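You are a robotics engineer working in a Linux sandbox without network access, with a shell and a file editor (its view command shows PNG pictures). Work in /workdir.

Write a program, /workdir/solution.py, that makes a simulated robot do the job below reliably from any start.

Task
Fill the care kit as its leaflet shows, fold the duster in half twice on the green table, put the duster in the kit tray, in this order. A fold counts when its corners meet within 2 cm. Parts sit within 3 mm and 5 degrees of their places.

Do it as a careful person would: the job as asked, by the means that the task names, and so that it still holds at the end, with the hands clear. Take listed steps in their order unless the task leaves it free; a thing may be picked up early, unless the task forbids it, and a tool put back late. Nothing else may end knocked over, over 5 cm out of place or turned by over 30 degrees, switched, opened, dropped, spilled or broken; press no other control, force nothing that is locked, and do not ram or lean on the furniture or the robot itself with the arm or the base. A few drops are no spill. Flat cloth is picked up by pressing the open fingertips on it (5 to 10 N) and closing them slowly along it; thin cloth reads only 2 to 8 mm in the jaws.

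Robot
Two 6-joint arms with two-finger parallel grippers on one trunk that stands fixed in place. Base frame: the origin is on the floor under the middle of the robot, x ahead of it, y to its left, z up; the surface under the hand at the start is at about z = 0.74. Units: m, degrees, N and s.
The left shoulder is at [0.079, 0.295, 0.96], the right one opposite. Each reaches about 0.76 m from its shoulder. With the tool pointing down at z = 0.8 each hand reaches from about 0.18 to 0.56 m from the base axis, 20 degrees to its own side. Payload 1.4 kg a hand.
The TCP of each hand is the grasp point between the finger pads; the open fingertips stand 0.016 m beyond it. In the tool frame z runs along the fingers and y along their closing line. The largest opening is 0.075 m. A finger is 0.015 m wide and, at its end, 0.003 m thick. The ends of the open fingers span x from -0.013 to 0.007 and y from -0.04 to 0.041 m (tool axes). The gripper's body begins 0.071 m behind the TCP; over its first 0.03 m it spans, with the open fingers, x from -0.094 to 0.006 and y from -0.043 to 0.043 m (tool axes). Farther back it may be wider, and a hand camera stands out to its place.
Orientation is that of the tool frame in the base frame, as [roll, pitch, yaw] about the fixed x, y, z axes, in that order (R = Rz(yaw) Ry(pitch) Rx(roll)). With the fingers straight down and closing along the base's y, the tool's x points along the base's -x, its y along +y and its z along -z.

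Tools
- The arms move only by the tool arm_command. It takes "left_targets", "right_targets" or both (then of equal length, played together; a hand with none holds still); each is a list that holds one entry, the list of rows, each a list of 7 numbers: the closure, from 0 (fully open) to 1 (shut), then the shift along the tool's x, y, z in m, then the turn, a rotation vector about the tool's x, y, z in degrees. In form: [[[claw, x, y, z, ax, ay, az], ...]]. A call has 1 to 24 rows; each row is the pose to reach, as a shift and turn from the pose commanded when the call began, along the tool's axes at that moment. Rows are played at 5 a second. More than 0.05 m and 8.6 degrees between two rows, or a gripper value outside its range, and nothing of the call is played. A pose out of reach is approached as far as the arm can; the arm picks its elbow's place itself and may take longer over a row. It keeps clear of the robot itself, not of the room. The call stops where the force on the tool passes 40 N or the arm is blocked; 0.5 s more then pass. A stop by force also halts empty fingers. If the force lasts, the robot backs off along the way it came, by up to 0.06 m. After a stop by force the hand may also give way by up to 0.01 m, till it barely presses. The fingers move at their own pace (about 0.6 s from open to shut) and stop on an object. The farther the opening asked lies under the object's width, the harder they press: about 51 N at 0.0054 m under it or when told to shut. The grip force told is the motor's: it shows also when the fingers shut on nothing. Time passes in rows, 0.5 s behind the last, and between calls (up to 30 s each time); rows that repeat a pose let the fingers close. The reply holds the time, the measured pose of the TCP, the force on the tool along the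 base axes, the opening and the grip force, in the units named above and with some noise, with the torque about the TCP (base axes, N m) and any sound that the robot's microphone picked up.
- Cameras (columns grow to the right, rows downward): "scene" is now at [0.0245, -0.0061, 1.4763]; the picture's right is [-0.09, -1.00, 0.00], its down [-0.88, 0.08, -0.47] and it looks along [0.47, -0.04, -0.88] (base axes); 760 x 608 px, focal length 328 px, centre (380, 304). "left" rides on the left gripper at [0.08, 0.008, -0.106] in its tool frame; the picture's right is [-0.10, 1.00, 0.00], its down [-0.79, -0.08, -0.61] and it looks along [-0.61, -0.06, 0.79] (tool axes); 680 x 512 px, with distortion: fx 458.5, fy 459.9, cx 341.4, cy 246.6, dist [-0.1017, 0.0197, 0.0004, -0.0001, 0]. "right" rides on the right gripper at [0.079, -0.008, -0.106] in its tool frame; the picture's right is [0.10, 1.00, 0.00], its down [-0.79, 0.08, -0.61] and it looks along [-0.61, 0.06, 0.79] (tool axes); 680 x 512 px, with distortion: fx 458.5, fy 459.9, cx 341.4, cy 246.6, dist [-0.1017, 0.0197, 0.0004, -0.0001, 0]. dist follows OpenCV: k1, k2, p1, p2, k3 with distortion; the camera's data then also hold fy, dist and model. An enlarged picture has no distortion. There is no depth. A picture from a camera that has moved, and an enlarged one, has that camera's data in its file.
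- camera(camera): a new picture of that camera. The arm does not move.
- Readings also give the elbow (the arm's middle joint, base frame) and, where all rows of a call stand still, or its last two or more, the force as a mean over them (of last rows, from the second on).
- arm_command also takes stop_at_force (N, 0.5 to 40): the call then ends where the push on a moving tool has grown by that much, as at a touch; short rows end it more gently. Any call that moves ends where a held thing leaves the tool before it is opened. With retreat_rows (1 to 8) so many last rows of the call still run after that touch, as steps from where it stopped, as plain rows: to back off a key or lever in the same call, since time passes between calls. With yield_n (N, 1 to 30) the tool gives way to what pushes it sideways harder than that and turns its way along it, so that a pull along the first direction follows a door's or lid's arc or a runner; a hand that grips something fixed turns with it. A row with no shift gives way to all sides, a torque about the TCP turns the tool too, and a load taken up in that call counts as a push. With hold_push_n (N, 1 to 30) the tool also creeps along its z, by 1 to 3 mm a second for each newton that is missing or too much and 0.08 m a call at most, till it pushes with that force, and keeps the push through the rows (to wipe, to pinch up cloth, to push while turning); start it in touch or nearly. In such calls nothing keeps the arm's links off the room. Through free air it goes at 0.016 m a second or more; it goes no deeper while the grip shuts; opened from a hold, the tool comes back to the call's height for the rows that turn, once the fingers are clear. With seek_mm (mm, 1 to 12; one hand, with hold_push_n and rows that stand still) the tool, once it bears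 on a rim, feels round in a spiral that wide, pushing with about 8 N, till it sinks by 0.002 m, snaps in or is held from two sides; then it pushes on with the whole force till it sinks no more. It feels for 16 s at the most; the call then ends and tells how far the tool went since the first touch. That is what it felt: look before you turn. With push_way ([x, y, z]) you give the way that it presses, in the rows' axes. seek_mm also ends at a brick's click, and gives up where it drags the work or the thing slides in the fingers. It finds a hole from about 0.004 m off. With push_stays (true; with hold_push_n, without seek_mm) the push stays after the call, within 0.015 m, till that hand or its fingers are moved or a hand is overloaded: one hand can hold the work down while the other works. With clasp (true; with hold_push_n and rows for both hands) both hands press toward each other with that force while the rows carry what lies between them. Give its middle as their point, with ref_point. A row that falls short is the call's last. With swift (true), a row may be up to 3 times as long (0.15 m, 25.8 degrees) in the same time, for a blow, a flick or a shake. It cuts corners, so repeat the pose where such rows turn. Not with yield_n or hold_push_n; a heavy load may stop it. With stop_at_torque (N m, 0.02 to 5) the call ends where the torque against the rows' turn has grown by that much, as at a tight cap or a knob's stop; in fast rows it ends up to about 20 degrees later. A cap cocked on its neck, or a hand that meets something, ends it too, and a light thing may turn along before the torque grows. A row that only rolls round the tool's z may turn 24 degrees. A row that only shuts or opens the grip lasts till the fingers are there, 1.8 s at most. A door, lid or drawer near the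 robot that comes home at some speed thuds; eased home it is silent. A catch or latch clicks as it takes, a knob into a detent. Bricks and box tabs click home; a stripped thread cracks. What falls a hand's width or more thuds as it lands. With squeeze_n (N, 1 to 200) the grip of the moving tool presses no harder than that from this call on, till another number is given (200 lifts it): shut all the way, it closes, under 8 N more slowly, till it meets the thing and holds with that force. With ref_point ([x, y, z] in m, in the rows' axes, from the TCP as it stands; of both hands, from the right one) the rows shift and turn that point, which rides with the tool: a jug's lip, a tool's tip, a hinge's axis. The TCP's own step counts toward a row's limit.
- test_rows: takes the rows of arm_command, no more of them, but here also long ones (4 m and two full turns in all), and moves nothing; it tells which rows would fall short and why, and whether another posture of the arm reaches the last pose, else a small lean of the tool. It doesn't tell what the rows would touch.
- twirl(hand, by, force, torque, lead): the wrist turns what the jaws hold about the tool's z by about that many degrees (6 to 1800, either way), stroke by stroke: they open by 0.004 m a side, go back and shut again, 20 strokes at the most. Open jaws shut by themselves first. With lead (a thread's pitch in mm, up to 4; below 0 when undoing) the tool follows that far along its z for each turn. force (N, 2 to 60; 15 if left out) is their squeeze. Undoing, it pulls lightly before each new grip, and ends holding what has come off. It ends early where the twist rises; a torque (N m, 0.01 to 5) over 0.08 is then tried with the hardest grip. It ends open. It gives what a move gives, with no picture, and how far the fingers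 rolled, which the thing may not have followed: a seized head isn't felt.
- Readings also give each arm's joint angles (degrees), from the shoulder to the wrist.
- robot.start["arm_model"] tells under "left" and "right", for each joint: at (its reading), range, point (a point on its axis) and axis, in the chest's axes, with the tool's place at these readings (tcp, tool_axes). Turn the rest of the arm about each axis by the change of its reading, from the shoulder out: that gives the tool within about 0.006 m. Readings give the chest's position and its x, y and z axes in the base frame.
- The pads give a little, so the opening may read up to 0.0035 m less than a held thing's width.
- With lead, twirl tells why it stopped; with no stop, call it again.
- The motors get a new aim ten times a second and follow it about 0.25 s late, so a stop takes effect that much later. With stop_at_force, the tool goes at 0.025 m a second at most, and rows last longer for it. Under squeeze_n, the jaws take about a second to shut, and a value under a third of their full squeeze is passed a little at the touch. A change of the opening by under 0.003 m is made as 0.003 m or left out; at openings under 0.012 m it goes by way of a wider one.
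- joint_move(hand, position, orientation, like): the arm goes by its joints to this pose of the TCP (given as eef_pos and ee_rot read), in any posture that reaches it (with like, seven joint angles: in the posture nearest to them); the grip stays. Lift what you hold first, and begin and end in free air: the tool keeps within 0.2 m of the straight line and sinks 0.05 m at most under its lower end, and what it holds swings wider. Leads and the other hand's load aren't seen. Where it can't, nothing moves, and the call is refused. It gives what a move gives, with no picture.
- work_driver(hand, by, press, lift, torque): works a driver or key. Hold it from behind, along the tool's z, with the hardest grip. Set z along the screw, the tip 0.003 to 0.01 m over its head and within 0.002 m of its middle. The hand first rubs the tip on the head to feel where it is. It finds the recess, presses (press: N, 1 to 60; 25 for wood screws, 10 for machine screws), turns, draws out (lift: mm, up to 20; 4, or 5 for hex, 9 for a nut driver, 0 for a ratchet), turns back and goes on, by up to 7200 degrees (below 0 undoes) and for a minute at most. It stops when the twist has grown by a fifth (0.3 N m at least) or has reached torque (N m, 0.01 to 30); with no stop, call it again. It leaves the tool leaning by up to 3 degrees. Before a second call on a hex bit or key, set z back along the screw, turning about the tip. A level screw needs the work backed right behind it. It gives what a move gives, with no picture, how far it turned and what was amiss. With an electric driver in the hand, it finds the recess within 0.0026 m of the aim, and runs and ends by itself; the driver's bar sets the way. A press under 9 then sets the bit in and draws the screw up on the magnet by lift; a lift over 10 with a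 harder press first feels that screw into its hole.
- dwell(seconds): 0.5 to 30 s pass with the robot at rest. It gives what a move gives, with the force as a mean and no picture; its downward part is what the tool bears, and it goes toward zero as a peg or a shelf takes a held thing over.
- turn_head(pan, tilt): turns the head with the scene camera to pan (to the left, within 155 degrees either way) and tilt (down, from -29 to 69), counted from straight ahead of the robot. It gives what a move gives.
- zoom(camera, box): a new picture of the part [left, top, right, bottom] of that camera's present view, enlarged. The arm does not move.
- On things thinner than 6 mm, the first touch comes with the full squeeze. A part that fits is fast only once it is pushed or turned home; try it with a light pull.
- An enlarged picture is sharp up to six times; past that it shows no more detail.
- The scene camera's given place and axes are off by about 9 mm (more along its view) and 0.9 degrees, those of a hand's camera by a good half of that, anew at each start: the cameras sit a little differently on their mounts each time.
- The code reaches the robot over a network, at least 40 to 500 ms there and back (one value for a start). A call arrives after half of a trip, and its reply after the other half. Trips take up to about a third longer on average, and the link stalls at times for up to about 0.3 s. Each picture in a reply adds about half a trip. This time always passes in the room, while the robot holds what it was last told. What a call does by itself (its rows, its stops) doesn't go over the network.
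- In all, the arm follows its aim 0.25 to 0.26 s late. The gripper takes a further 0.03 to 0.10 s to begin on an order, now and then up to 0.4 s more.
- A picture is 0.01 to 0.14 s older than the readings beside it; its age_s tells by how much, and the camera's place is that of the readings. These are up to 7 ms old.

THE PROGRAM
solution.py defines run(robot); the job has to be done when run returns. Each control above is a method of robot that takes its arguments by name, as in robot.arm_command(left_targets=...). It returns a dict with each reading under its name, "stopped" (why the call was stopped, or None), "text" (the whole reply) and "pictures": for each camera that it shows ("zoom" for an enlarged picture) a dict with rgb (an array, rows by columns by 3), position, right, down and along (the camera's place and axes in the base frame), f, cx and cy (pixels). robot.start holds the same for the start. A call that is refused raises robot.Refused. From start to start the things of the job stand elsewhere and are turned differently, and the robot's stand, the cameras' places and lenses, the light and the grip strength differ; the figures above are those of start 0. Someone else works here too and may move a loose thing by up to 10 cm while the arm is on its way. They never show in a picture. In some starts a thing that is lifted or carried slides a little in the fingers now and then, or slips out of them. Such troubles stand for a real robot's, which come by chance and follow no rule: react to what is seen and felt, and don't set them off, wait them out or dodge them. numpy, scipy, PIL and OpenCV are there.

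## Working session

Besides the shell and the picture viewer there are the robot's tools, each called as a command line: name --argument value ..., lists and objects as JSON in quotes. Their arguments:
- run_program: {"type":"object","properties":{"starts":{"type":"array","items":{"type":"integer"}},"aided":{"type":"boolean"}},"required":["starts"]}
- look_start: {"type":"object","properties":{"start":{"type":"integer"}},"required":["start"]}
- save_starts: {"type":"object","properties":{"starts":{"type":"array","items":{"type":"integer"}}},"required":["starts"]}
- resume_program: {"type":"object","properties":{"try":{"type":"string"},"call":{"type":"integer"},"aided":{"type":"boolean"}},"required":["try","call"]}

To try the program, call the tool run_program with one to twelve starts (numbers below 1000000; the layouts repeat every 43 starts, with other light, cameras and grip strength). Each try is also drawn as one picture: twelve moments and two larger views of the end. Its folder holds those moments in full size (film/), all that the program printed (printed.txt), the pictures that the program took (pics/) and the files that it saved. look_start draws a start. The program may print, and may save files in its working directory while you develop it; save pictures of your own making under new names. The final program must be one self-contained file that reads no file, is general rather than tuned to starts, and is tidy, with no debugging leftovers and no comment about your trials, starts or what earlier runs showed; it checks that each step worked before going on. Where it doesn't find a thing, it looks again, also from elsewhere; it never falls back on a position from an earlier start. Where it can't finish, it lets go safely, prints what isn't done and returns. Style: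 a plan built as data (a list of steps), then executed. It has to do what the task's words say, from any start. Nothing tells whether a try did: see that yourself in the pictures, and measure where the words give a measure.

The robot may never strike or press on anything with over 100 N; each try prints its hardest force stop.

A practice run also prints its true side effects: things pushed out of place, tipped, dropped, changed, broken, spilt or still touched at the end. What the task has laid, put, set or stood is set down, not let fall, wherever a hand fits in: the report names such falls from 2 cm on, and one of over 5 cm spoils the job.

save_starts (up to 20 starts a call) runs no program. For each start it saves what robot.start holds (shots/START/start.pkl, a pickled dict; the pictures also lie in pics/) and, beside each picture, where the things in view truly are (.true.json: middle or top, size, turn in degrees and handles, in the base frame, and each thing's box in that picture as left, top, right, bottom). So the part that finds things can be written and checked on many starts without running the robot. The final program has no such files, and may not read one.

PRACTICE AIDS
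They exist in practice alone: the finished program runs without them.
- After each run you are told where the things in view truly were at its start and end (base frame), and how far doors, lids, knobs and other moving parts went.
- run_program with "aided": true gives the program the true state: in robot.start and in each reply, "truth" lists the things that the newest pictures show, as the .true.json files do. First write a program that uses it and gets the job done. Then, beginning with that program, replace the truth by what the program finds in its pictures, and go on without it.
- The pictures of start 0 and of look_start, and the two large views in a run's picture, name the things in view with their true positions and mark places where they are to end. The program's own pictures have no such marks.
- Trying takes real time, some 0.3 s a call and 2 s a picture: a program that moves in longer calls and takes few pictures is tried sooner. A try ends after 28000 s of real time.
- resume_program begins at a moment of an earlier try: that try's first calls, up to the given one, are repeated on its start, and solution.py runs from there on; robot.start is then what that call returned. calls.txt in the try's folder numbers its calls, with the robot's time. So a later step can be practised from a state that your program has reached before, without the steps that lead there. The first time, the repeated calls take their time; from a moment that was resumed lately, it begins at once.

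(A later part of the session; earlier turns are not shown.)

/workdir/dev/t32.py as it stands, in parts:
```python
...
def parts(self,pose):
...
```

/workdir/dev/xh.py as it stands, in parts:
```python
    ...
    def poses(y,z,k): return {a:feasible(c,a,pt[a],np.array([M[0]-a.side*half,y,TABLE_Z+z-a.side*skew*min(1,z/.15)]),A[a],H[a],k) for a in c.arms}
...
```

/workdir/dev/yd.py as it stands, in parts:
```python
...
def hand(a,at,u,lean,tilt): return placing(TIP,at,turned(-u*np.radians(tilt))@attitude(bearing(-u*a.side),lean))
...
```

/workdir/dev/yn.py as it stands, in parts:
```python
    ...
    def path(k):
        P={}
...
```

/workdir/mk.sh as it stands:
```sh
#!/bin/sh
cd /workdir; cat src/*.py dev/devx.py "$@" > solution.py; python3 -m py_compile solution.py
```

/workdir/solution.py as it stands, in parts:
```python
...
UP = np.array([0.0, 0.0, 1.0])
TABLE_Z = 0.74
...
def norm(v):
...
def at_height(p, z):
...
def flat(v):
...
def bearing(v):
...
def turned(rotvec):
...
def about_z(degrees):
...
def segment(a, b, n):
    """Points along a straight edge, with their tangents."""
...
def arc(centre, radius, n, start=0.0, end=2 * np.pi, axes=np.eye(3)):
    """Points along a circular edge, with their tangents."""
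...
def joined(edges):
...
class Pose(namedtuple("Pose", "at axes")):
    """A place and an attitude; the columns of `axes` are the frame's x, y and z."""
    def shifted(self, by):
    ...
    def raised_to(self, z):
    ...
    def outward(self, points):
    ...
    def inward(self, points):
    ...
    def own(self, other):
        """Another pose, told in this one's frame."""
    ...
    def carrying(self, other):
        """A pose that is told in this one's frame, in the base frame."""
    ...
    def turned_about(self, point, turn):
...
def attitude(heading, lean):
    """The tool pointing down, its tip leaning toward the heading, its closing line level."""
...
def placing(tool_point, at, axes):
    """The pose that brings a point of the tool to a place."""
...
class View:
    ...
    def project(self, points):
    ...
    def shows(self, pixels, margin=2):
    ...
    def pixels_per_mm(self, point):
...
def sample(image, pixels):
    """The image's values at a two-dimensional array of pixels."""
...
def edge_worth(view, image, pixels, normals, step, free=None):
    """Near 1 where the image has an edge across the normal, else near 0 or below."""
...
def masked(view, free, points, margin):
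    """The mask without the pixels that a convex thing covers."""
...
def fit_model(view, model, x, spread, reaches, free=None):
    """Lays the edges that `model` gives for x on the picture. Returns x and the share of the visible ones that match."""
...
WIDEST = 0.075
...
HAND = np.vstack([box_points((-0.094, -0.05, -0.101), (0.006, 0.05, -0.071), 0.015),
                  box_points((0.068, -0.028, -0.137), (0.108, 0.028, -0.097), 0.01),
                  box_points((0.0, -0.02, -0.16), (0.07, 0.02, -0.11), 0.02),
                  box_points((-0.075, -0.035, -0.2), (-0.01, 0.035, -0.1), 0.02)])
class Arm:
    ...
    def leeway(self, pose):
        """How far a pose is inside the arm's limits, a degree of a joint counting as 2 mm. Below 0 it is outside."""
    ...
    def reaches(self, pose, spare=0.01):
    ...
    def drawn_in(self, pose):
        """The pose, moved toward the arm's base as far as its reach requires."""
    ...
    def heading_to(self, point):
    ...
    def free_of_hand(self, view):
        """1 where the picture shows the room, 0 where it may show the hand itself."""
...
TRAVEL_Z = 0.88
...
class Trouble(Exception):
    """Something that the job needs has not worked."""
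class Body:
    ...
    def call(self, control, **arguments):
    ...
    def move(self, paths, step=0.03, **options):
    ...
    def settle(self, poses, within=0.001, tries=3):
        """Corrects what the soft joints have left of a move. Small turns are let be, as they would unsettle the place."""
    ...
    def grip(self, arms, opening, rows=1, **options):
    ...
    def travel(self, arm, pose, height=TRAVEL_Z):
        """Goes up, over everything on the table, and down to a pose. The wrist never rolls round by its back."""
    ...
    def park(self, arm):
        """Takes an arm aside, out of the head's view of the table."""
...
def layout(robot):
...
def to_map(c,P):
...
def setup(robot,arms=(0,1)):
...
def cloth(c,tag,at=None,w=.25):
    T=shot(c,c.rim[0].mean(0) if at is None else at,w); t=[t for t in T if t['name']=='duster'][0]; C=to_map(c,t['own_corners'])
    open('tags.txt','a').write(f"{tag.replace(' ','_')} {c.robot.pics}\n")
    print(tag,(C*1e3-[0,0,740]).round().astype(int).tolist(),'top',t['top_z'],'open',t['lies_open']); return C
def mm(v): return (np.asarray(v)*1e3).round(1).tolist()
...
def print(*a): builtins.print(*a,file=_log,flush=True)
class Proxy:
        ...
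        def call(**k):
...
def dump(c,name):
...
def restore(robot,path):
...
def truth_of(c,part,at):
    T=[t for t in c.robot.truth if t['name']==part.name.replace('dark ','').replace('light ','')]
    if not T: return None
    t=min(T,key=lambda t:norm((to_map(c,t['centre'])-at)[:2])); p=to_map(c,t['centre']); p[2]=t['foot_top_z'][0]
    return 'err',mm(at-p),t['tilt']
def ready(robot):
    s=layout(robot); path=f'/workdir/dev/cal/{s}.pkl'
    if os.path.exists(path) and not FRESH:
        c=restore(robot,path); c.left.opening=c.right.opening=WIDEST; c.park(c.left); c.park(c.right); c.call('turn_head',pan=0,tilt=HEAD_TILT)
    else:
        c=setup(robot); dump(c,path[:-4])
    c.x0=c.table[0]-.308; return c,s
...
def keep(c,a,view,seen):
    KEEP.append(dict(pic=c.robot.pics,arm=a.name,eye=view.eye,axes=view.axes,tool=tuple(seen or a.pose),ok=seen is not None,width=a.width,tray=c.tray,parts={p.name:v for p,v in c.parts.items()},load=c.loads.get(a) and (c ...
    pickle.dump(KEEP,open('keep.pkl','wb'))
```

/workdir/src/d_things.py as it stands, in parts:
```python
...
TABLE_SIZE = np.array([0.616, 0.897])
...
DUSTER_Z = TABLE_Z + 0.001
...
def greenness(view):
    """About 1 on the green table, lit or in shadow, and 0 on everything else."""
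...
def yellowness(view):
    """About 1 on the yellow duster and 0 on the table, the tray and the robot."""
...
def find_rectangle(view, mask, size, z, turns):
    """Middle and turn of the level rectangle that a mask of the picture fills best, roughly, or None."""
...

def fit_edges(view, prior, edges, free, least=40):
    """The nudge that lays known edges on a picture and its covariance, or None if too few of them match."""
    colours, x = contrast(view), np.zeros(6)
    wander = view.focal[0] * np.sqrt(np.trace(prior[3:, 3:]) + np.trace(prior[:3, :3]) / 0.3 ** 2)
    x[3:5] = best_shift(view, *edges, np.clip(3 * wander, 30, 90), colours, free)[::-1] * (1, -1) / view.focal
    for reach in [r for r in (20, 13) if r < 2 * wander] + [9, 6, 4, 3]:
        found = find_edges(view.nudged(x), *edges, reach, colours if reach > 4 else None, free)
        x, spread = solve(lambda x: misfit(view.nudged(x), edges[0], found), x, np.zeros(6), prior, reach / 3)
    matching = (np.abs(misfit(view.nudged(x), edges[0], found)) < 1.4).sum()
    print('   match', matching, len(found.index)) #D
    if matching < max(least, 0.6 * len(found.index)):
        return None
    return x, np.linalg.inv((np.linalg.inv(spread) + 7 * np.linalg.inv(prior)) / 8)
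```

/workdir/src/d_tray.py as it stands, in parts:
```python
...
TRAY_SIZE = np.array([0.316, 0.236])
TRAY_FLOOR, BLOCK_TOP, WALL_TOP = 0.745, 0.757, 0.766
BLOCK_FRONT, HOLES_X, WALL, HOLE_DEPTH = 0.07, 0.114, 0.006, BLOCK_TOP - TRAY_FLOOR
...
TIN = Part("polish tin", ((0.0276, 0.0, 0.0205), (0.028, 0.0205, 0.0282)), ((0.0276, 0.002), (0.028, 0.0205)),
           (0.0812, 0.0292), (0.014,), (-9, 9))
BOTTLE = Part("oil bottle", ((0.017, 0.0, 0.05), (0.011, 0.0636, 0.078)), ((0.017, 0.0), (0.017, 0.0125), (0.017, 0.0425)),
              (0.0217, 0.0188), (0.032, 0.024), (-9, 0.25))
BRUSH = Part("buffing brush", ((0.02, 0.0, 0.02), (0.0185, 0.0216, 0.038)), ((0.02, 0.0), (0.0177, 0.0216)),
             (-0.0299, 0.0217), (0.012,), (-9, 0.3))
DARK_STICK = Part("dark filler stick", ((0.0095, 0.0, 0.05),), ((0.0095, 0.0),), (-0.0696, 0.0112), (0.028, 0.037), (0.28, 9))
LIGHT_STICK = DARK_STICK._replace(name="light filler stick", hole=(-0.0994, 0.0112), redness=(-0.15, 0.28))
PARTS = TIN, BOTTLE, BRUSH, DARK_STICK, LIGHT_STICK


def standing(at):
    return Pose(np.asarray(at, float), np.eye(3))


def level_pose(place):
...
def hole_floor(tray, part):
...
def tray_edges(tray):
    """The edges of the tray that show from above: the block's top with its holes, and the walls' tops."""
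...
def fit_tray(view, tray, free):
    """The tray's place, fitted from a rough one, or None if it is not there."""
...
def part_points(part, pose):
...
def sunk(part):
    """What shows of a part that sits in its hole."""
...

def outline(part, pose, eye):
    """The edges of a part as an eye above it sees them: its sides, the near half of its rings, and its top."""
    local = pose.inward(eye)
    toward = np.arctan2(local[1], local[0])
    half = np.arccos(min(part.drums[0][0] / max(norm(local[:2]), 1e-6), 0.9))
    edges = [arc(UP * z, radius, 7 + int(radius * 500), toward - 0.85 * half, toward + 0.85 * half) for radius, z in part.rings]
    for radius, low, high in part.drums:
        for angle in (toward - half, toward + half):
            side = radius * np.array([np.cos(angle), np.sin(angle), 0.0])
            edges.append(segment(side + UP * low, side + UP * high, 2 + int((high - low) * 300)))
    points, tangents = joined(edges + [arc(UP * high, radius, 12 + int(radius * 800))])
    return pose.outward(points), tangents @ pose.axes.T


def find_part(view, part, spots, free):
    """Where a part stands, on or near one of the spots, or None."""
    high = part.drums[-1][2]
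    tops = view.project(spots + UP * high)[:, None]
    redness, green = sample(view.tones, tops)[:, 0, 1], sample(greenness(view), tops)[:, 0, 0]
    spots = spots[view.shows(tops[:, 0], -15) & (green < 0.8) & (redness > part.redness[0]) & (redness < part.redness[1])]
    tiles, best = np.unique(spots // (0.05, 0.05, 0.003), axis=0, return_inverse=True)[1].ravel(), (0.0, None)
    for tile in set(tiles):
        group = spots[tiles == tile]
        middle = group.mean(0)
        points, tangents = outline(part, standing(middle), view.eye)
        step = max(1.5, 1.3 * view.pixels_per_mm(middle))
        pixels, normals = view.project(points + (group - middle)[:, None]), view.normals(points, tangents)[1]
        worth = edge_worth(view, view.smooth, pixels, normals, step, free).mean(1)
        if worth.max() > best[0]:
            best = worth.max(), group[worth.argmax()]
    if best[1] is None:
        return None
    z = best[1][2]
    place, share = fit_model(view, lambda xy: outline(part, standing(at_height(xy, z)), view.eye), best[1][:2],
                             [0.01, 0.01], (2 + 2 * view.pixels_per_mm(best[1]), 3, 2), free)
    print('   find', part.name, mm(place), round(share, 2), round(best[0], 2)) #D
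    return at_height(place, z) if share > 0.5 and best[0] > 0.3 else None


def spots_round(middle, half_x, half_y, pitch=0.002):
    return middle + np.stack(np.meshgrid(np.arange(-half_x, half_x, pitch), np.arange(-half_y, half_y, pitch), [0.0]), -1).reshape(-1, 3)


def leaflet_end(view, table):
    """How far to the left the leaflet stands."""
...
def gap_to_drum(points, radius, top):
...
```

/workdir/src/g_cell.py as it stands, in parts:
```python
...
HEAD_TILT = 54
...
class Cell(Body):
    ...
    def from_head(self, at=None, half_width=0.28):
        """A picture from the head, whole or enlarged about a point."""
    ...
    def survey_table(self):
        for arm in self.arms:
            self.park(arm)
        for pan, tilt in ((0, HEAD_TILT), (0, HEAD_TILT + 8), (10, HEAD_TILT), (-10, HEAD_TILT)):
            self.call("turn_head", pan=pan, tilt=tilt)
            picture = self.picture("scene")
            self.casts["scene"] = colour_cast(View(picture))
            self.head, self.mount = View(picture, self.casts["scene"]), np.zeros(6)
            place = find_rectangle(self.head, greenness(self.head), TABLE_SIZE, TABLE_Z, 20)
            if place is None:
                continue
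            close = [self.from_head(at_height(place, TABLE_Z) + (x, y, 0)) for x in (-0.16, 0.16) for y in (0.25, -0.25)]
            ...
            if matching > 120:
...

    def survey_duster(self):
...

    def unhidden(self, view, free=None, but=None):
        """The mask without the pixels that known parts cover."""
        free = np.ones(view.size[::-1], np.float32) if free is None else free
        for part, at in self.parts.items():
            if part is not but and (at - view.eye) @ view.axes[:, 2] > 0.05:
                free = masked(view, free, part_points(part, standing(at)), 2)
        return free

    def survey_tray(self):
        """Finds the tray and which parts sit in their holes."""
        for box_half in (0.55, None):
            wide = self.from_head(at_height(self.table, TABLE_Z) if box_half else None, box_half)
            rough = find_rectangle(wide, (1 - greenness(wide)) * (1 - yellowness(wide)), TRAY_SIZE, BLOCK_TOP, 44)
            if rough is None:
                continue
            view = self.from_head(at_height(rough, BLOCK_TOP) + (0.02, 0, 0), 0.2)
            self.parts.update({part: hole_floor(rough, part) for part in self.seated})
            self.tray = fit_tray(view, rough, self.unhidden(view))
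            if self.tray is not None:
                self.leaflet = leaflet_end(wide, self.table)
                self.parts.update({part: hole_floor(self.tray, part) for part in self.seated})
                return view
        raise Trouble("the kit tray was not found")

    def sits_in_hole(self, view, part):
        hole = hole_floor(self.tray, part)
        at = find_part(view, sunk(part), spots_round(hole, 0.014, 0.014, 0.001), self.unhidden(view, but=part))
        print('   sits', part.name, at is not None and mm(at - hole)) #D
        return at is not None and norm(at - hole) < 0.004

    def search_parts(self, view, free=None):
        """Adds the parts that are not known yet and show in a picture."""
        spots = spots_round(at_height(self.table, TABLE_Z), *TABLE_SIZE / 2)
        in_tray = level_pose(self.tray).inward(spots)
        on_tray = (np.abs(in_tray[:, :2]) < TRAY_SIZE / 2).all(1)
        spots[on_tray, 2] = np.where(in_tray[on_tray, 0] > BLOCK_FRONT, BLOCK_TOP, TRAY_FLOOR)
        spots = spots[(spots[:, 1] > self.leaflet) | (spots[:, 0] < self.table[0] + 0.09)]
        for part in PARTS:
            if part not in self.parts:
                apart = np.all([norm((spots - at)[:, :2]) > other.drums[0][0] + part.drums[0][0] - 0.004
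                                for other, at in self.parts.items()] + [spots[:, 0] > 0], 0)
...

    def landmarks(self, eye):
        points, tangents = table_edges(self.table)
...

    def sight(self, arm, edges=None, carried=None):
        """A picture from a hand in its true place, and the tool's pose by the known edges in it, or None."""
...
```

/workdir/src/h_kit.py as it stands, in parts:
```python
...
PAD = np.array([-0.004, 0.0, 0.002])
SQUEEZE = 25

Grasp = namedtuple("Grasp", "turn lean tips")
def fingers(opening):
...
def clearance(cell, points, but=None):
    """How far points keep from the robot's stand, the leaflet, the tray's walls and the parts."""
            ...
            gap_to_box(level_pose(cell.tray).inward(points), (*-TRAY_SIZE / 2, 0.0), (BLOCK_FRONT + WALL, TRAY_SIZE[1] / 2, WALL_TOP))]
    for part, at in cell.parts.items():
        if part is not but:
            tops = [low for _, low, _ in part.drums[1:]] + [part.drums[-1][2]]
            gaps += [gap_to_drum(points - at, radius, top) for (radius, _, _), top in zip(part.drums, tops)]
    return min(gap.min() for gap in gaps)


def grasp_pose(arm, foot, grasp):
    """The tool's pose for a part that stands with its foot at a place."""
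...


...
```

```bash
cd /workdir && cp -r src /workdir/dev/src_062 && python3 - <<'E'
import re
def sub(f,a,b,n=1):
    s=open(f).read(); assert s.count(a)>=1,(f,a); open(f,'w').write(s.replace(a,b) if n==0 else s.replace(a,b,n))
f='src/d_tray.py'
sub(f,'((0.0095, 0.0),), (-0.0696, 0.0112), (0.028, 0.037), (0.28, 9))','((0.0095, 0.0), (0.0095, 0.0145), (0.0095, 0.0285)),\n                  (-0.0696, 0.0112), (0.028, 0.037), (0.28, 9))')
sub(f,'''PARTS = TIN, BOTTLE, BRUSH, DARK_STICK, LIGHT_STICK
''','''PARTS = TIN, BOTTLE, BRUSH, DARK_STICK, LIGHT_STICK
UPRIGHT, ON_ITS_SIDE = np.eye(3), turned([0.0, np.pi / 2, 0.0])
''')
sub(f,'''    return Pose(np.asarray(at, float), np.eye(3))
''','''    return Pose(np.asarray(at, float), UPRIGHT)


def stands(pose):
    return pose.axes[2, 2] > 0.7
''')
s=open(f).read()
a=s.index('def outline('); b=s.index('def spots_round(')
s=s[:a]+'''def outline(part, pose, eye):
    """The edges of a part as an eye sees them: its sides, the near half of its rings, and its top."""
    local = pose.inward(eye)
    toward = np.arctan2(local[1], local[0])
    half = np.arccos(min(part.drums[0][0] / max(norm(local[:2]), 1e-6), 0.9))
    edges = [arc(UP * z, radius, 7 + int(radius * 500), toward - 0.85 * half, toward + 0.85 * half) for radius, z in part.rings]
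    for radius, low, high in part.drums:
        for angle in (toward - half, toward + half):
            side = radius * np.array([np.cos(angle), np.sin(angle), 0.0])
            edges.append(segment(side + UP * low, side + UP * high, 2 + int((high - low) * 300)))
    span = np.pi if local[2] > high else half
    points, tangents = joined(edges + [arc(UP * high, radius, 12 + int(radius * 800), toward - span, toward + span)])
    return pose.outward(points), tangents @ pose.axes.T


def find_part(view, part, spots, free, attitudes=(UPRIGHT,)):
    """The pose of a part that has one of the attitudes and its foot on or near one of the spots, or None."""
    other = np.maximum(greenness(view), yellowness(view) * (part is not TIN) * (part is not LIGHT_STICK))
    best = 0.3, None
    for axes in attitudes:
        tops = view.project(spots + axes[:, 2] * (part.drums[-1][2] - 0.003))[:, None]
        redness = sample(view.tones, tops)[:, 0, 1]
        likely = spots[view.shows(tops[:, 0], -15) & (sample(other, tops)[:, 0, 0] < 0.8)
                       & (redness > part.redness[0]) & (redness < part.redness[1])]
        tiles = np.unique(likely // (0.05, 0.05, 0.003), axis=0, return_inverse=True)[1].ravel()
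        for tile in set(tiles):
            group = likely[tiles == tile]
            middle = group.mean(0)
            points, tangents = outline(part, Pose(middle, axes), view.eye)
            step = max(1.5, 1.3 * view.pixels_per_mm(middle))
            pixels, normals = view.project(points + (group - middle)[:, None]), view.normals(points, tangents)[1]
            worth = edge_worth(view, view.smooth, pixels, normals, step, free).mean(1)
            if worth.max() > best[0]:
                best = worth.max(), Pose(group[worth.argmax()], axes)
    if best[1] is None:
        return None

    def moved(x):
        return best[1].turned_about(best[1].outward(UP * 0.025), turned(UP * x[2])).shifted(flat(x))

    x, share = fit_model(view, lambda x: outline(part, moved(x), view.eye), np.zeros(3), [0.01, 0.01, 0.1],
                         (2 + 2 * view.pixels_per_mm(best[1].at), 3, 2), free)
    print('   find', part.name, mm(moved(x).at), round(share, 2), round(best[0], 2)) #D
    return moved(x) if share > (0.5 if stands(best[1]) else 0.65) else None


'''+s[b:]
s=s.replace('''    other = np.maximum(greenness(view), yellowness(view) * (part is not TIN) * (part is not LIGHT_STICK))
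    best = 0.3, None''','''    green, best = greenness(view), (0.3, None)''').replace('sample(other, tops)','sample(green, tops)')
open(f,'w').write(s)

f='src/d_things.py'
sub(f,'def fit_edges(view, prior, edges, free, least=40):','def fit_edges(view, prior, edges, free):')
sub(f,'if matching < max(least, 0.6 * len(found.index)):','if matching < max(18, (0.6 if matching > 40 else 0.75) * len(found.index)):')

f='src/g_cell.py'
s=open(f).read()
a=s.index('    def unhidden('); b=s.index('    def landmarks(')
s=s[:a]+'''    def unhidden(self, view, free=None, but=None):
        """The mask without the pixels that known parts cover."""
        free = np.ones(view.size[::-1], np.float32) if free is None else free
        for part, pose in self.parts.items():
            if part is not but and (pose.at - view.eye) @ view.axes[:, 2] > 0.05:
                free = masked(view, free, part_points(part, pose), 2)
        return free

    def survey_tray(self):
        """Finds the tray, and with it the parts that sit in it. Returns a close picture of it."""
        for middle in (at_height(self.table, TABLE_Z), None):
            wide = self.from_head(middle, 0.55)
            rough = find_rectangle(wide, (1 - greenness(wide)) * (1 - yellowness(wide)), TRAY_SIZE, BLOCK_TOP, 44)
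            if rough is None:
                continue
            view = self.from_head(at_height(rough, BLOCK_TOP) + (0.02, 0, 0), 0.2)
            self.parts = {part: standing(hole_floor(rough, part)) for part in self.seated}
            tray = fit_tray(view, rough, self.unhidden(view))
            if tray is not None:
                self.tray, self.leaflet = tray, leaflet_end(wide, self.table)
                self.parts = {part: standing(hole_floor(tray, part)) for part in self.seated}
                return view
        raise Trouble("the kit tray was not found")

    def sits_in_hole(self, view, part):
        hole = hole_floor(self.tray, part)
        pose = find_part(view, sunk(part), spots_round(hole, 0.014, 0.014, 0.001), self.unhidden(view, but=part))
        print('   sits', part.name, pose is not None and mm(pose.at - hole)) #D
        return pose is not None and norm(pose.at - hole) < 0.0045

    def search(self, view, part, free=None, fallen=False):
        """Looks for a part in a picture, on the table and in the tray."""
        spots = spots_round(at_height(self.table, TABLE_Z), *TABLE_SIZE / 2, 0.003 if fallen else 0.002)
        in_tray = level_pose(self.tray).inward(spots)
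        on_tray = (np.abs(in_tray[:, :2]) < TRAY_SIZE / 2).all(1)
        spots[on_tray, 2] = np.where(in_tray[on_tray, 0] > BLOCK_FRONT, BLOCK_TOP, TRAY_FLOOR)
        room = (spots[:, 1] > self.leaflet) | (spots[:, 0] < self.table[0] + 0.09)
        for other, pose in self.parts.items():
            room &= norm((spots - pose.at)[:, :2]) > other.drums[0][0] + part.drums[0][0] - 0.004
        attitudes = [about_z(turn) @ ON_ITS_SIDE for turn in range(0, 360, 12)] if fallen else [UPRIGHT]
        pose = find_part(view, part, spots[room] + UP * part.drums[0][0] * fallen, self.unhidden(view, free), attitudes)
        if pose is not None:
            self.parts[part] = pose

    def views_of_table(self):
        """Ever closer pictures of the table, from the head and then from the hands, each with its mask."""
        middle = at_height(self.table, TABLE_Z)
        for x, y, half_width in ((-0.05, 0.22, 0.37), (-0.15, -0.2, 0.26), (-0.18, 0.28, 0.26), (0.1, 0.28, 0.26)):
            yield self.from_head(middle + (x, y, 0), half_width), None
        for arm, x, y in ((self.left, -0.2, 0.3), (self.left, 0.0, 0.3), (self.left, -0.2, 0.05), (self.right, -0.2, -0.2)):
            self.travel(arm, arm.drawn_in(Pose(middle + (x - 0.08, y, 0.23), attitude(0, 0))))
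            view = self.sight(arm)[0]
            free = arm.free_of_hand(view)
            self.park(arm)
            yield view, free

    def survey_kit(self, wanted):
        """Finds tray, duster and parts anew; for a wanted part that doesn't show, looks again from elsewhere."""
        for arm in self.arms:
            self.park(arm)
        if self.sits_in_hole(self.survey_tray(), wanted):
            self.seated.add(wanted)
            self.parts[wanted] = standing(hole_floor(self.tray, wanted))
            return
        self.survey_duster()
        earlier = []
        for view, free in self.views_of_table():
            for part in PARTS:
                if part not in self.parts:
                    self.search(view, part, free)
            earlier.append((view, free))
            while len(earlier) > 1 - (free is not None) and wanted not in self.parts and wanted in self.handled:
                self.search(earlier[-1][0], wanted, earlier.pop()[1], fallen=True)
            if wanted in self.parts:
                return
        raise Trouble(f"the {wanted.name} was not found on the table")

'''+s[b:]
s=s.replace('''        earlier = []
        for view, free in self.views_of_table():
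            for part in PARTS:
                if part not in self.parts:
                    self.search(view, part, free)
            earlier.append((view, free))
            while len(earlier) > 1 - (free is not None) and wanted not in self.parts and wanted in self.handled:
                self.search(earlier[-1][0], wanted, earlier.pop()[1], fallen=True)
            if wanted in self.parts:
''','''        for count, (view, free) in enumerate(self.views_of_table()):
            for part in PARTS:
                if part not in self.parts:
                    self.search(view, part, free)
            if wanted not in self.parts and count:
                self.search(view, wanted, free, fallen=True)
            if wanted in self.parts:
''').replace('((-0.05, 0.22, 0.37), (-0.15, -0.2, 0.26), (-0.18, 0.28, 0.26), (0.1, 0.28, 0.26))','((-0.05, 0.22, 0.37), (-0.12, -0.2, 0.28), (-0.14, 0.2, 0.3), (0.1, 0.28, 0.26))')
open(f,'w').write(s)

f='src/h_kit.py'
s=open(f).read()
s=s.replace('''    for part, at in cell.parts.items():
        if part is not but:
            tops = [low for _, low, _ in part.drums[1:]] + [part.drums[-1][2]]
            gaps += [gap_to_drum(points - at, radius, top)''','''    for part, pose in cell.parts.items():
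        if part is not but:
            tops = [low for _, low, _ in part.drums[1:]] + [part.drums[-1][2]]
            gaps += [gap_to_drum(pose.inward(points), radius, top)''')
a=s.index('def grasp_pose(')
s=s[:a]+'''def grasp_pose(arm, where, part, grasp):
    """The tool's pose for a part. One that lies on its side is taken near its top."""
    spot = where.at if stands(where) else where.outward([part.drums[0][0], 0.0, min(0.038, part.drums[0][2] - 0.005)])
    pose = placing(PAD, spot, attitude(arm.heading_to(spot) + grasp.turn, grasp.lean))
    return pose.shifted(UP * (spot[2] + grasp.tips - pose.outward(fingers(0.0))[:, 2].min()))


def room_for(arm, pose):
    """What a pose leaves of the arm's reach and of the hand's height over the table."""
    return min(arm.leeway(pose) - 0.006, pose.outward(HAND)[:, 2].min() - TABLE_Z)


def best_grasp(cell, arm, where, part, opening, grasps):
    """The grasp that leaves the most room for the hand and its arm, and of equal ones the plainest, or None."""
    def worth(grasp):
        pose = grasp_pose(arm, where, part, grasp)
        room = min(room_for(arm, pose), 0.012)
        if room > 0:
            room = min(room, clearance(cell, pose.outward(shape), part))
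        return room - 0.00002 * (abs(grasp.lean - 10) + abs(grasp.turn)) - 0.0003 * (grasp.tips != part.tips[0])

    shape = np.vstack([HAND, fingers(opening)])
    grasp = max(grasps, key=worth)
    print('  grasp', arm.name, part.name, grasp, mm(worth(grasp))) #D
    return grasp if worth(grasp) > -0.003 else None


def upright_grasps(part, least_lean=0):
    return [Grasp(turn, lean, tips) for turn in range(-70, 71, 10) for lean in range(least_lean, 60, 3) for tips in part.tips]


def fallen_grasps(arm, where, part, leans, ends):
    along = bearing(where.axes[:, 2]) - arm.heading_to(where.at)
    return [Grasp((along + end + 180) % 360 - 180, lean, max(0.002, part.drums[0][0] - 0.009)) for lean in leans for end in ends]


def opening_for(part, play):
    return min(WIDEST, 2 * (part.drums[0][0] + play))


def clear_rise(cell, start, end, shape, least=0.015, margin=0.01):
    """By how much a straight way has to be raised for a shape that rides with the tool to pass everything."""
    shares = np.linspace(0, 1, 2 + int(norm(end.at - start.at) / 0.015))
    points = np.vstack([start.toward(end, share).outward(shape) for share in shares])
    return next((rise for rise in np.arange(least, 0.14, 0.005) if clearance(cell, points + UP * rise) > margin), 0.14)


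def go(cell, arm, poses, step=0.03, **options):
    if not cell.move({arm: poses}, step, **options):
        raise Trouble(f"the {arm.name} hand was stopped: {cell.stopped}")


def confirm_part(cell, arm, part):
    """Measures with a hand's camera where a part is. Returns whether it was seen."""
    view, known = cell.sight(arm)[0], cell.parts[part]
    free = cell.unhidden(view, arm.free_of_hand(view), part)
    pose = find_part(view, part, spots_round(known.at, 0.012, 0.012, 0.001), free, [known.axes])
    cell.parts[part] = pose or known
    print('  confirm', pose and (mm(pose.at - known.at), truth_of(cell, part, pose.at))) #D
    return pose is not None


def holds(arm, part):
    return -0.006 < arm.width - 2 * part.drums[0][0] < 0.003


def pick_up(cell, arm, part, grasp):
    """Takes a part from where it is. Returns the load: the part and its pose in the tool frame."""
    if grasp is None:
        raise Trouble(f"the {arm.name} hand has no room at the {part.name}")
    pose = grasp_pose(arm, cell.parts[part], part, grasp)
    cell.grip([arm], WIDEST)
    cell.travel(arm, pose.shifted(-pose.axes[:, 2] * 0.12).raised_to(TRAVEL_Z))
    confirm_part(cell, arm, part)
    pose = grasp_pose(arm, cell.parts[part], part, grasp)
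    back = pose.shifted(flat(-pose.axes[:, 2]) * 0.035)
    rise = UP * clear_rise(cell, back, pose, np.vstack([HAND, fingers(WIDEST)]), 0.03)
    go(cell, arm, [back.raised_to(arm.pose.at[2]), back.shifted(rise)])
    if not confirm_part(cell, arm, part):
        raise Trouble(f"the {part.name} is no longer where it was")
    pose, arm.opening = grasp_pose(arm, cell.parts[part], part, grasp), opening_for(part, 0.011)
    go(cell, arm, [arm.drawn_in(pose.shifted(rise))] * 2, 0.02)
    go(cell, arm, [pose.shifted(UP * 0.008)], 0.012)
    cell.settle({arm: pose}, 0.0015, 2)
    cell.grip([arm], 0.0, squeeze_n=SQUEEZE)
    print('  gripped', mm(arm.pose.at - pose.at), mm(arm.width), arm.squeeze, cell.stopped) #D
    if not holds(arm, part):
        raise Trouble(f"the {part.name} is not in the {arm.name} hand")
    at, axes = cell.parts.pop(part)
    held = arm.pose.own(Pose(at, about_z(bearing(np.cross(pose.axes[:, 1], UP))) if axes[2, 2] > 0.7 else axes))
    cell.loads[arm] = SimpleNamespace(part=part, held=held._replace(at=held.at * (1, 0, 1)))
    return cell.loads[arm]


def holding(arm, load, foot, turn=0, rest=UPRIGHT):
    """The tool's pose that has a held part at rest with its foot at a place."""
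    return placing(load.held.at, foot, about_z(arm.heading_to(foot) + turn) @ rest @ load.held.axes.T)


def carry(cell, arm, load, ends, margin=0.01):
    """Lifts a held part just enough and brings it over each of the poses."""
    shape = np.vstack([HAND, fingers(arm.width), part_points(load.part, load.held)])
    way = [arm.pose.shifted(UP * min(0.0, BLOCK_TOP - arm.pose.outward(load.held.at)[2]))] + ends
    rise = UP * max(clear_rise(cell, start, end, shape, margin=margin) for start, end in zip(way, ends))
    go(cell, arm, [way[0].shifted(UP * 0.015).raised_to(arm.pose.at[2]), arm.drawn_in(way[0].shifted(rise))], 0.012)
    go(cell, arm, [arm.drawn_in(start.toward(end, share).shifted(rise)) for start, end in zip(way, ends) for share in (0.33, 0.67, 1)], 0.025)
    print('  carried', mm(rise[2]), mm(arm.width)) #D


def measure_hold(cell, arm, load, edges=None, shown=None):
    """Looks how a part lies in the hand. Returns how far its foot is from where the readings put it, or None."""
    def moved(x):
        return load.held.shifted(load.held.axes @ x[:3]).turned_about(PAD, turned(load.held.axes @ np.r_[x[3:], 0.0]))

    def model(x):
        return outline(shown or load.part, (seen or arm.pose).carrying(moved(x)), view.eye)

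    def worth(x):
        pixels, normals = view.normals(*model(x))
        return edge_worth(view, view.smooth, pixels[None], normals, 3.0, free).mean() - 4 * abs(x[2]) - abs(x[4]) / 4

    view, seen = cell.sight(arm, edges, part_points(load.part, arm.pose.carrying(load.held)))
    if not holds(arm, load.part):
        raise Trouble(f"the {load.part.name} has slipped out of the {arm.name} hand")
    free = arm.free_of_hand(view)
    x = max((np.array([0.0, aside, slid, 0.0, swung]) for aside in (-0.001, 0.0, 0.001)
             for slid in np.arange(-0.016, 0.0061, 0.001) for swung in np.arange(-6, 7) * 0.07), key=worth)
    print('  rough', mm(x[:3]), np.degrees(x[4]).round(), round(worth(x), 2)) #D
    x, share = fit_model(view, model, x * (1, 0, 1, 1, 1), [0.0015, 0.001, 0.002, 0.006, 0.02], (7, 5, 3), free)
    print('  hold', mm(x[:3]), np.degrees(x[3:]).round(1), round(share, 2)) #D
    if share > 0.55:
        load.held = moved(x)
    print('  foot', truth_of(cell, load.part, (seen or arm.pose).outward(load.held.at))) #D
    return seen and seen.outward(load.held.at) - arm.pose.outward(load.held.at)


def bring_foot(cell, arm, load, foot, step=0.01, **options):
    """Brings a held part's foot to a place, and rights the part if it leans."""
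    pose = arm.pose
    lean = np.cross(pose.axes @ load.held.axes[:, 2], UP)
    axes = turned(lean) @ pose.axes if 0.07 < norm(lean) < 0.6 else pose.axes
    if not cell.move({arm: [placing(load.held.at, foot, axes)]}, step, **options) and not holds(arm, load.part):
        raise Trouble(f"the {load.part.name} has slipped out of the {arm.name} hand")


def let_go_of(cell, arm, load, play):
    cell.parts[load.part] = arm.pose.carrying(load.held)
    cell.loads.pop(arm)
    cell.grip([arm], opening_for(load.part, play), squeeze_n=200)
    start = arm.pose
    rise = UP * clear_rise(cell, start, start, np.vstack([HAND, fingers(WIDEST)]), 0.04)
    go(cell, arm, [start.shifted(UP * 0.025), arm.drawn_in(start.shifted(rise))], 0.012)


def set_on_duster(cell, arm, load):
    """Stands a held part on the duster, where both hands reach it. If the hold forbids that, lays it so that it can be raised."""
    rim = cell.rim[0]
    spots = sorted(spots_round(at_height(rim.mean(0), DUSTER_Z), 0.13, 0.13, 0.01), key=lambda at: norm(at[:2] - (0.38, 0.0)))
    spots = [at for at in spots if cv2.pointPolygonTest(rim[:, :2].astype(np.float32), tuple(at[:2]), True) > 0.05
             and clearance(cell, at[None]) > 0.07]
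    rests = [(0, UPRIGHT, 0.0)] + [(turn, ON_ITS_SIDE, load.part.drums[0][0]) for turn in (90, -90)]
    choices = ((at + UP * height, turn, rest) for turn, rest, height in rests for at in spots)
    choice = next((choice for choice in choices if room_for(arm, holding(arm, load, *choice)) > 0.008), None)
    if choice is None:
        raise Trouble(f"there is no free spot on the duster for the {load.part.name}")
    end = holding(arm, load, *choice)
    if not stands(arm.pose.carrying(load.held)):
        halfway = Pose(arm.pose.at + UP * 0.025, attitude(bearing(np.cross(arm.pose.axes[:, 1], UP)), 5))
        go(cell, arm, [arm.pose.shifted(UP * 0.025), arm.drawn_in(halfway)], 0.012)
    carry(cell, arm, load, [end])
    measure_hold(cell, arm, load)
    bring_foot(cell, arm, load, choice[0] + UP * 0.007)
    bring_foot(cell, arm, load, choice[0] - UP * 0.002, 0.003, stop_at_force=6)
    print('  stood', mm(arm.pose.outward(load.held.at) - choice[0]), cell.stopped) #D
    let_go_of(cell, arm, load, 0.008)
    cell.parts[load.part] = Pose(at_height(cell.parts[load.part].at, choice[0][2]), choice[2])


def raise_fallen(cell, part):
    """Takes a part that lies on its side, if possible with the hand leaning so far back that it can stand it up."""
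    where = cell.parts[part]
    for leans, ends in (([-40], [0]), (range(0, 46, 5), [0, 180])):
        for arm in cell.arms:
            grasp = best_grasp(cell, arm, where, part, opening_for(part, 0.011), fallen_grasps(arm, where, part, leans, ends))
            if grasp is not None:
                return set_on_duster(cell, arm, pick_up(cell, arm, part, grasp))
    raise Trouble(f"no hand has room at the fallen {part.name}")


def hand_over(cell, part):
    """The left hand brings a part to where the right one reaches it."""
    arm = cell.left
    grasp = best_grasp(cell, arm, cell.parts[part], part, opening_for(part, 0.011), upright_grasps(part))
    set_on_duster(cell, arm, pick_up(cell, arm, part, grasp))
    cell.park(arm)


def sink(cell, arm, load, rim):
    """Lowers a held part into the hole with this rim. Returns whether it went in."""
    def depth():
        return (rim - slack - arm.pose.outward(load.held.at))[2]

    def look(shown=None):
        found = measure_hold(cell, arm, load, tray_edges(cell.tray), shown)
        if found is None and slack is None:
            raise Trouble("the kit tray is no longer where it was")
        return slack if found is None else found

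    slack = None
    slack = look()
    carry(cell, arm, load, [placing(load.held.at, rim - slack, arm.pose.axes)], 0.006)
    bring_foot(cell, arm, load, rim - slack + UP * 0.009, stop_at_force=15)
    for feel in (False, False, True):
        for above in (0.004, 0.003):
            slack = look()
            bring_foot(cell, arm, load, rim - slack + UP * above)
        rim = rim + WRONG #D
        for above in (0.0025, 0.002, 0.0015):
            print('  over', mm(arm.pose.outward(load.held.at) + slack - rim)) #D
            if norm(flat(arm.pose.outward(load.held.at) + slack - rim)) > 0.0007:
                bring_foot(cell, arm, load, rim - slack + UP * above)
        bring_foot(cell, arm, load, rim - slack - UP * HOLE_DEPTH, 0.003, stop_at_force=7)
        print('  down', mm(arm.pose.outward(load.held.at) + slack - rim), arm.force, cell.stopped) #D
        if feel and depth() < HOLE_DEPTH / 2:
            cell.grip([arm], 0.0, 3, hold_push_n=4, seek_mm=6, push_way=(arm.reading.axes.T @ -UP).tolist())
            print('  seek', mm(arm.pose.outward(load.held.at) + slack - rim), arm.force, cell.stopped) #D
            slack = look(sunk(load.part))
            if depth() > HOLE_DEPTH / 3:
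                bring_foot(cell, arm, load, rim - slack - UP * (HOLE_DEPTH - 0.001), 0.003, stop_at_force=10)
        rim = rim - WRONG #D
        if depth() > HOLE_DEPTH / 2:
            return True
        bring_foot(cell, arm, load, rim - slack + UP * 0.007)
    return False


def insert(cell, part):
    """The right hand takes a part and sets it into its hole."""
    arm, where, hole = cell.right, cell.parts[part], standing(hole_floor(cell.tray, part))
    least = next((lean for lean in range(0, 45, 3)
                  if arm.reaches(grasp_pose(arm, where, part, Grasp(0, lean, part.tips[0])), 0.015)), 45)
    at_hole = best_grasp(cell, arm, hole, part, opening_for(part, 0.003), upright_grasps(part, least))
    if at_hole is None:
        raise Trouble(f"the right hand has no room at the hole for the {part.name}")
    alike = [at_hole._replace(turn=turn) for turn in range(-70, 71, 10)]
    load = pick_up(cell, arm, part, best_grasp(cell, arm, where, part, opening_for(part, 0.011), alike))
    rim = hole.at + UP * HOLE_DEPTH
    carry(cell, arm, load, [holding(arm, load, rim, at_hole.turn).shifted(level_pose(cell.tray).axes[:, 0] * -0.06)])
    if not sink(cell, arm, load, rim):
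        raise Trouble(f"the {part.name} did not go into its hole")
    let_go_of(cell, arm, load, 0.003)


def seat_part(cell, part):
    """Looks where a part is and moves it on, until it is seen in its hole."""
    for _ in range(7):
        try:
            empty_hands(cell)
            cell.survey_kit(part)
            if part in cell.seated:
                return
            if not stands(cell.parts[part]):
                raise_fallen(cell, part)
                continue
            if not cell.right.reaches(grasp_pose(cell.right, cell.parts[part], part, Grasp(0, 20, part.tips[0])), 0.015):
                hand_over(cell, part)
            insert(cell, part)
        except Trouble as trouble:
            print(f"Trying again: {trouble}.")
    raise Trouble(f"the {part.name} is not in its hole")


def empty_hands(cell):
    """Sets what a hand still holds on the duster, and raises both hands."""
    for arm in cell.arms:
        load = cell.loads.get(arm)
        if load and holds(arm, load.part):
            set_on_duster(cell, arm, load)
        cell.loads.pop(arm, None)
        if arm.pose.at[2] < TRAVEL_Z - 0.01:
            cell.grip([arm], min(WIDEST, arm.width + 0.008), squeeze_n=200, limp=True)
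            cell.move({arm: [arm.pose.shifted(UP * 0.025), arm.drawn_in(arm.pose.raised_to(TRAVEL_Z))]}, 0.015, limp=True)
'''
s=s.replace('SQUEEZE = 25','SQUEEZE = 40')
open(f,'w').write(s)
E
cat > dev/ka.py <<'E'

def truth_of(c,part,at):
    T=[t for t in c.robot.truth if t['name']==part.name.replace('dark ','').replace('light ','')]
    if not T: return None
    t=min(T,key=lambda t:norm((to_map(c,t['centre'])-at)[:2])); p=to_map(c,t['centre']); p[2]=t['foot_top_z'][0]
    return 'err',mm(at-p),t['tilt']
def ready(robot):
    s=layout(robot); path=f'/workdir/dev/cal/{s}.pkl'
    if os.path.exists(path) and not FRESH:
        c=restore(robot,path); c.left.opening=c.right.opening=WIDEST; c.park(c.left); c.park(c.right); c.call('turn_head',pan=0,tilt=HEAD_TILT)
    else:
        c=setup(robot); dump(c,path[:-4])
    c.x0=c.table[0]-.308; return c,s
import os
FRESH=False; WRONG=np.zeros(3)
def tag(c,t): open('tags.txt','a').write(f"{t} {c.robot.pics}\n")
def topple(c,part,turn):
    c.survey_kit(part); arm=c.left
    load=pick_up(c,arm,part,best_grasp(c,arm,c.parts[part],part,opening_for(part,.011),[g for g in upright_grasps(part) if g.tips==max(part.tips)]))
    spot=at_height(c.rim[0].mean(0)+[-.03,0,0],.741); carry(c,arm,load,[holding(arm,load,spot)])
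    p=Pose(spot+UP*.045,attitude(turn,-5)); q=p.carrying(load.held)
    if q.axes[2,2]>.85: p=Pose(p.at,attitude(turn,-25))
    p=p.shifted(UP*(.743-part_points(part,p.carrying(load.held))[:,2].min())); go(c,arm,[p.shifted(UP*.015),p],.01); let_go_of(c,arm,load,.02); print('TOPPLED')
def experiment(robot):
    global WRONG
    c,s=ready(robot); WRONG=np.array({30:(.003,0,0)}.get(s,(0,0,0)))
    for part in PARTS:
        print('PART',part.name,robot.n,robot.pics); tag(c,part.name.split()[0])
        turn={(0,'dark'):0,(0,'light'):-70,(8,'oil'):-30,(8,'light'):20}.get((s,part.name.split()[0]))
        if turn is not None: topple(c,part,turn)
        seat_part(c,part)

KEEP=[]
def keep(c,a,view,seen):
    KEEP.append(dict(pic=c.robot.pics,arm=a.name,eye=view.eye,axes=view.axes,tool=tuple(seen or a.pose),ok=seen is not None,width=a.width,tray=c.tray,parts={p.name:tuple(v) for p,v in c.parts.items()},load=c.loads.get(a) and (c.loads[a].part.name,tuple(c.loads[a].held))))
    pickle.dump(KEEP,open('keep.pkl','wb'))
E
./mk.sh dev/ka.py; cat dev/t42.py; python3 -m pyflakes solution.py 2>/dev/null | head
```

```text
exec(open('/workdir/dev/lib.py').read())
ims=[]
for s,run in SURV:
    V=scene_views(s,run); place=find_rectangle(V[0],greenness(V[0]),TABLE_SIZE,TABLE_Z,20); place,x,n=fit_table(V[0],V[1:5],place); V=[v.nudged(x) for v in V]
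    T=truth0(s); tb=[t for t in T if t['name']=='green table'][0]['top']
    tomap=lambda P:(np.array(P,float)-[tb[0],tb[1],0])@about_z(np.degrees(place[2])).T+[place[0],place[1],0]
    t0=time.time(); w=V[0]; tr=find_rectangle(w,(1-greenness(w))*(1-yellowness(w)),TRAY_SIZE,BLOCK_TOP,44)
    tt=tomap([tb[0]-.105,tb[1]-.266,0]); tr2=fit_tray(V[2],tr,None)
    print(s,'tray',((tr-tt)[:2]*1e3).round(),np.degrees(tr[2]-place[2]).round(1),tr2 is not None and (((tr2-tt)[:2]*1e3).round(1),np.degrees(tr2[2]-place[2]).round(2)),round(time.time()-t0,1))
    free={i:np.ones(V[i].size[::-1],np.float32) for i in(1,3)}; im={i:None for i in free}; out=[]
    for part in PARTS:
        spots=spots_round(at_height(place,TABLE_Z)+[0,.2,0],.31,.25)
        F=[(find_part(V[i],part,spots,free[i]),i) for i in free]; F=sorted([f for f in F if f[0]],key=lambda f:-f[0][2]); (p,sh,wo),i=F[0]
        e=min((p-tomap(t['centre']) for t in T if t['name']==part.name.replace('dark ','').replace('light ','')),key=lambda e:norm(e[:2]))
        red=sample(V[i].tones,V[i].project(p+UP*part.drums[-1][2])[None,None])[0,0]
        out.append(f"{(e[:2]*1e3).round(1)} {sh:.2f} {wo:.2f} r{red[1]:.2f}")
        for k in free: free[k]=masked(V[k],free[k],part_points(part,standing(p)),1); im[k]=draw(V[k],outline(part,standing(p),V[k].eye)[0],(0,0,255),im[k])
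    print('   ',' | '.join(out),round(time.time()-t0,1)); ims+=[im[1]]
montage(ims[:6],3,'/workdir/pics/m.png',600)
```

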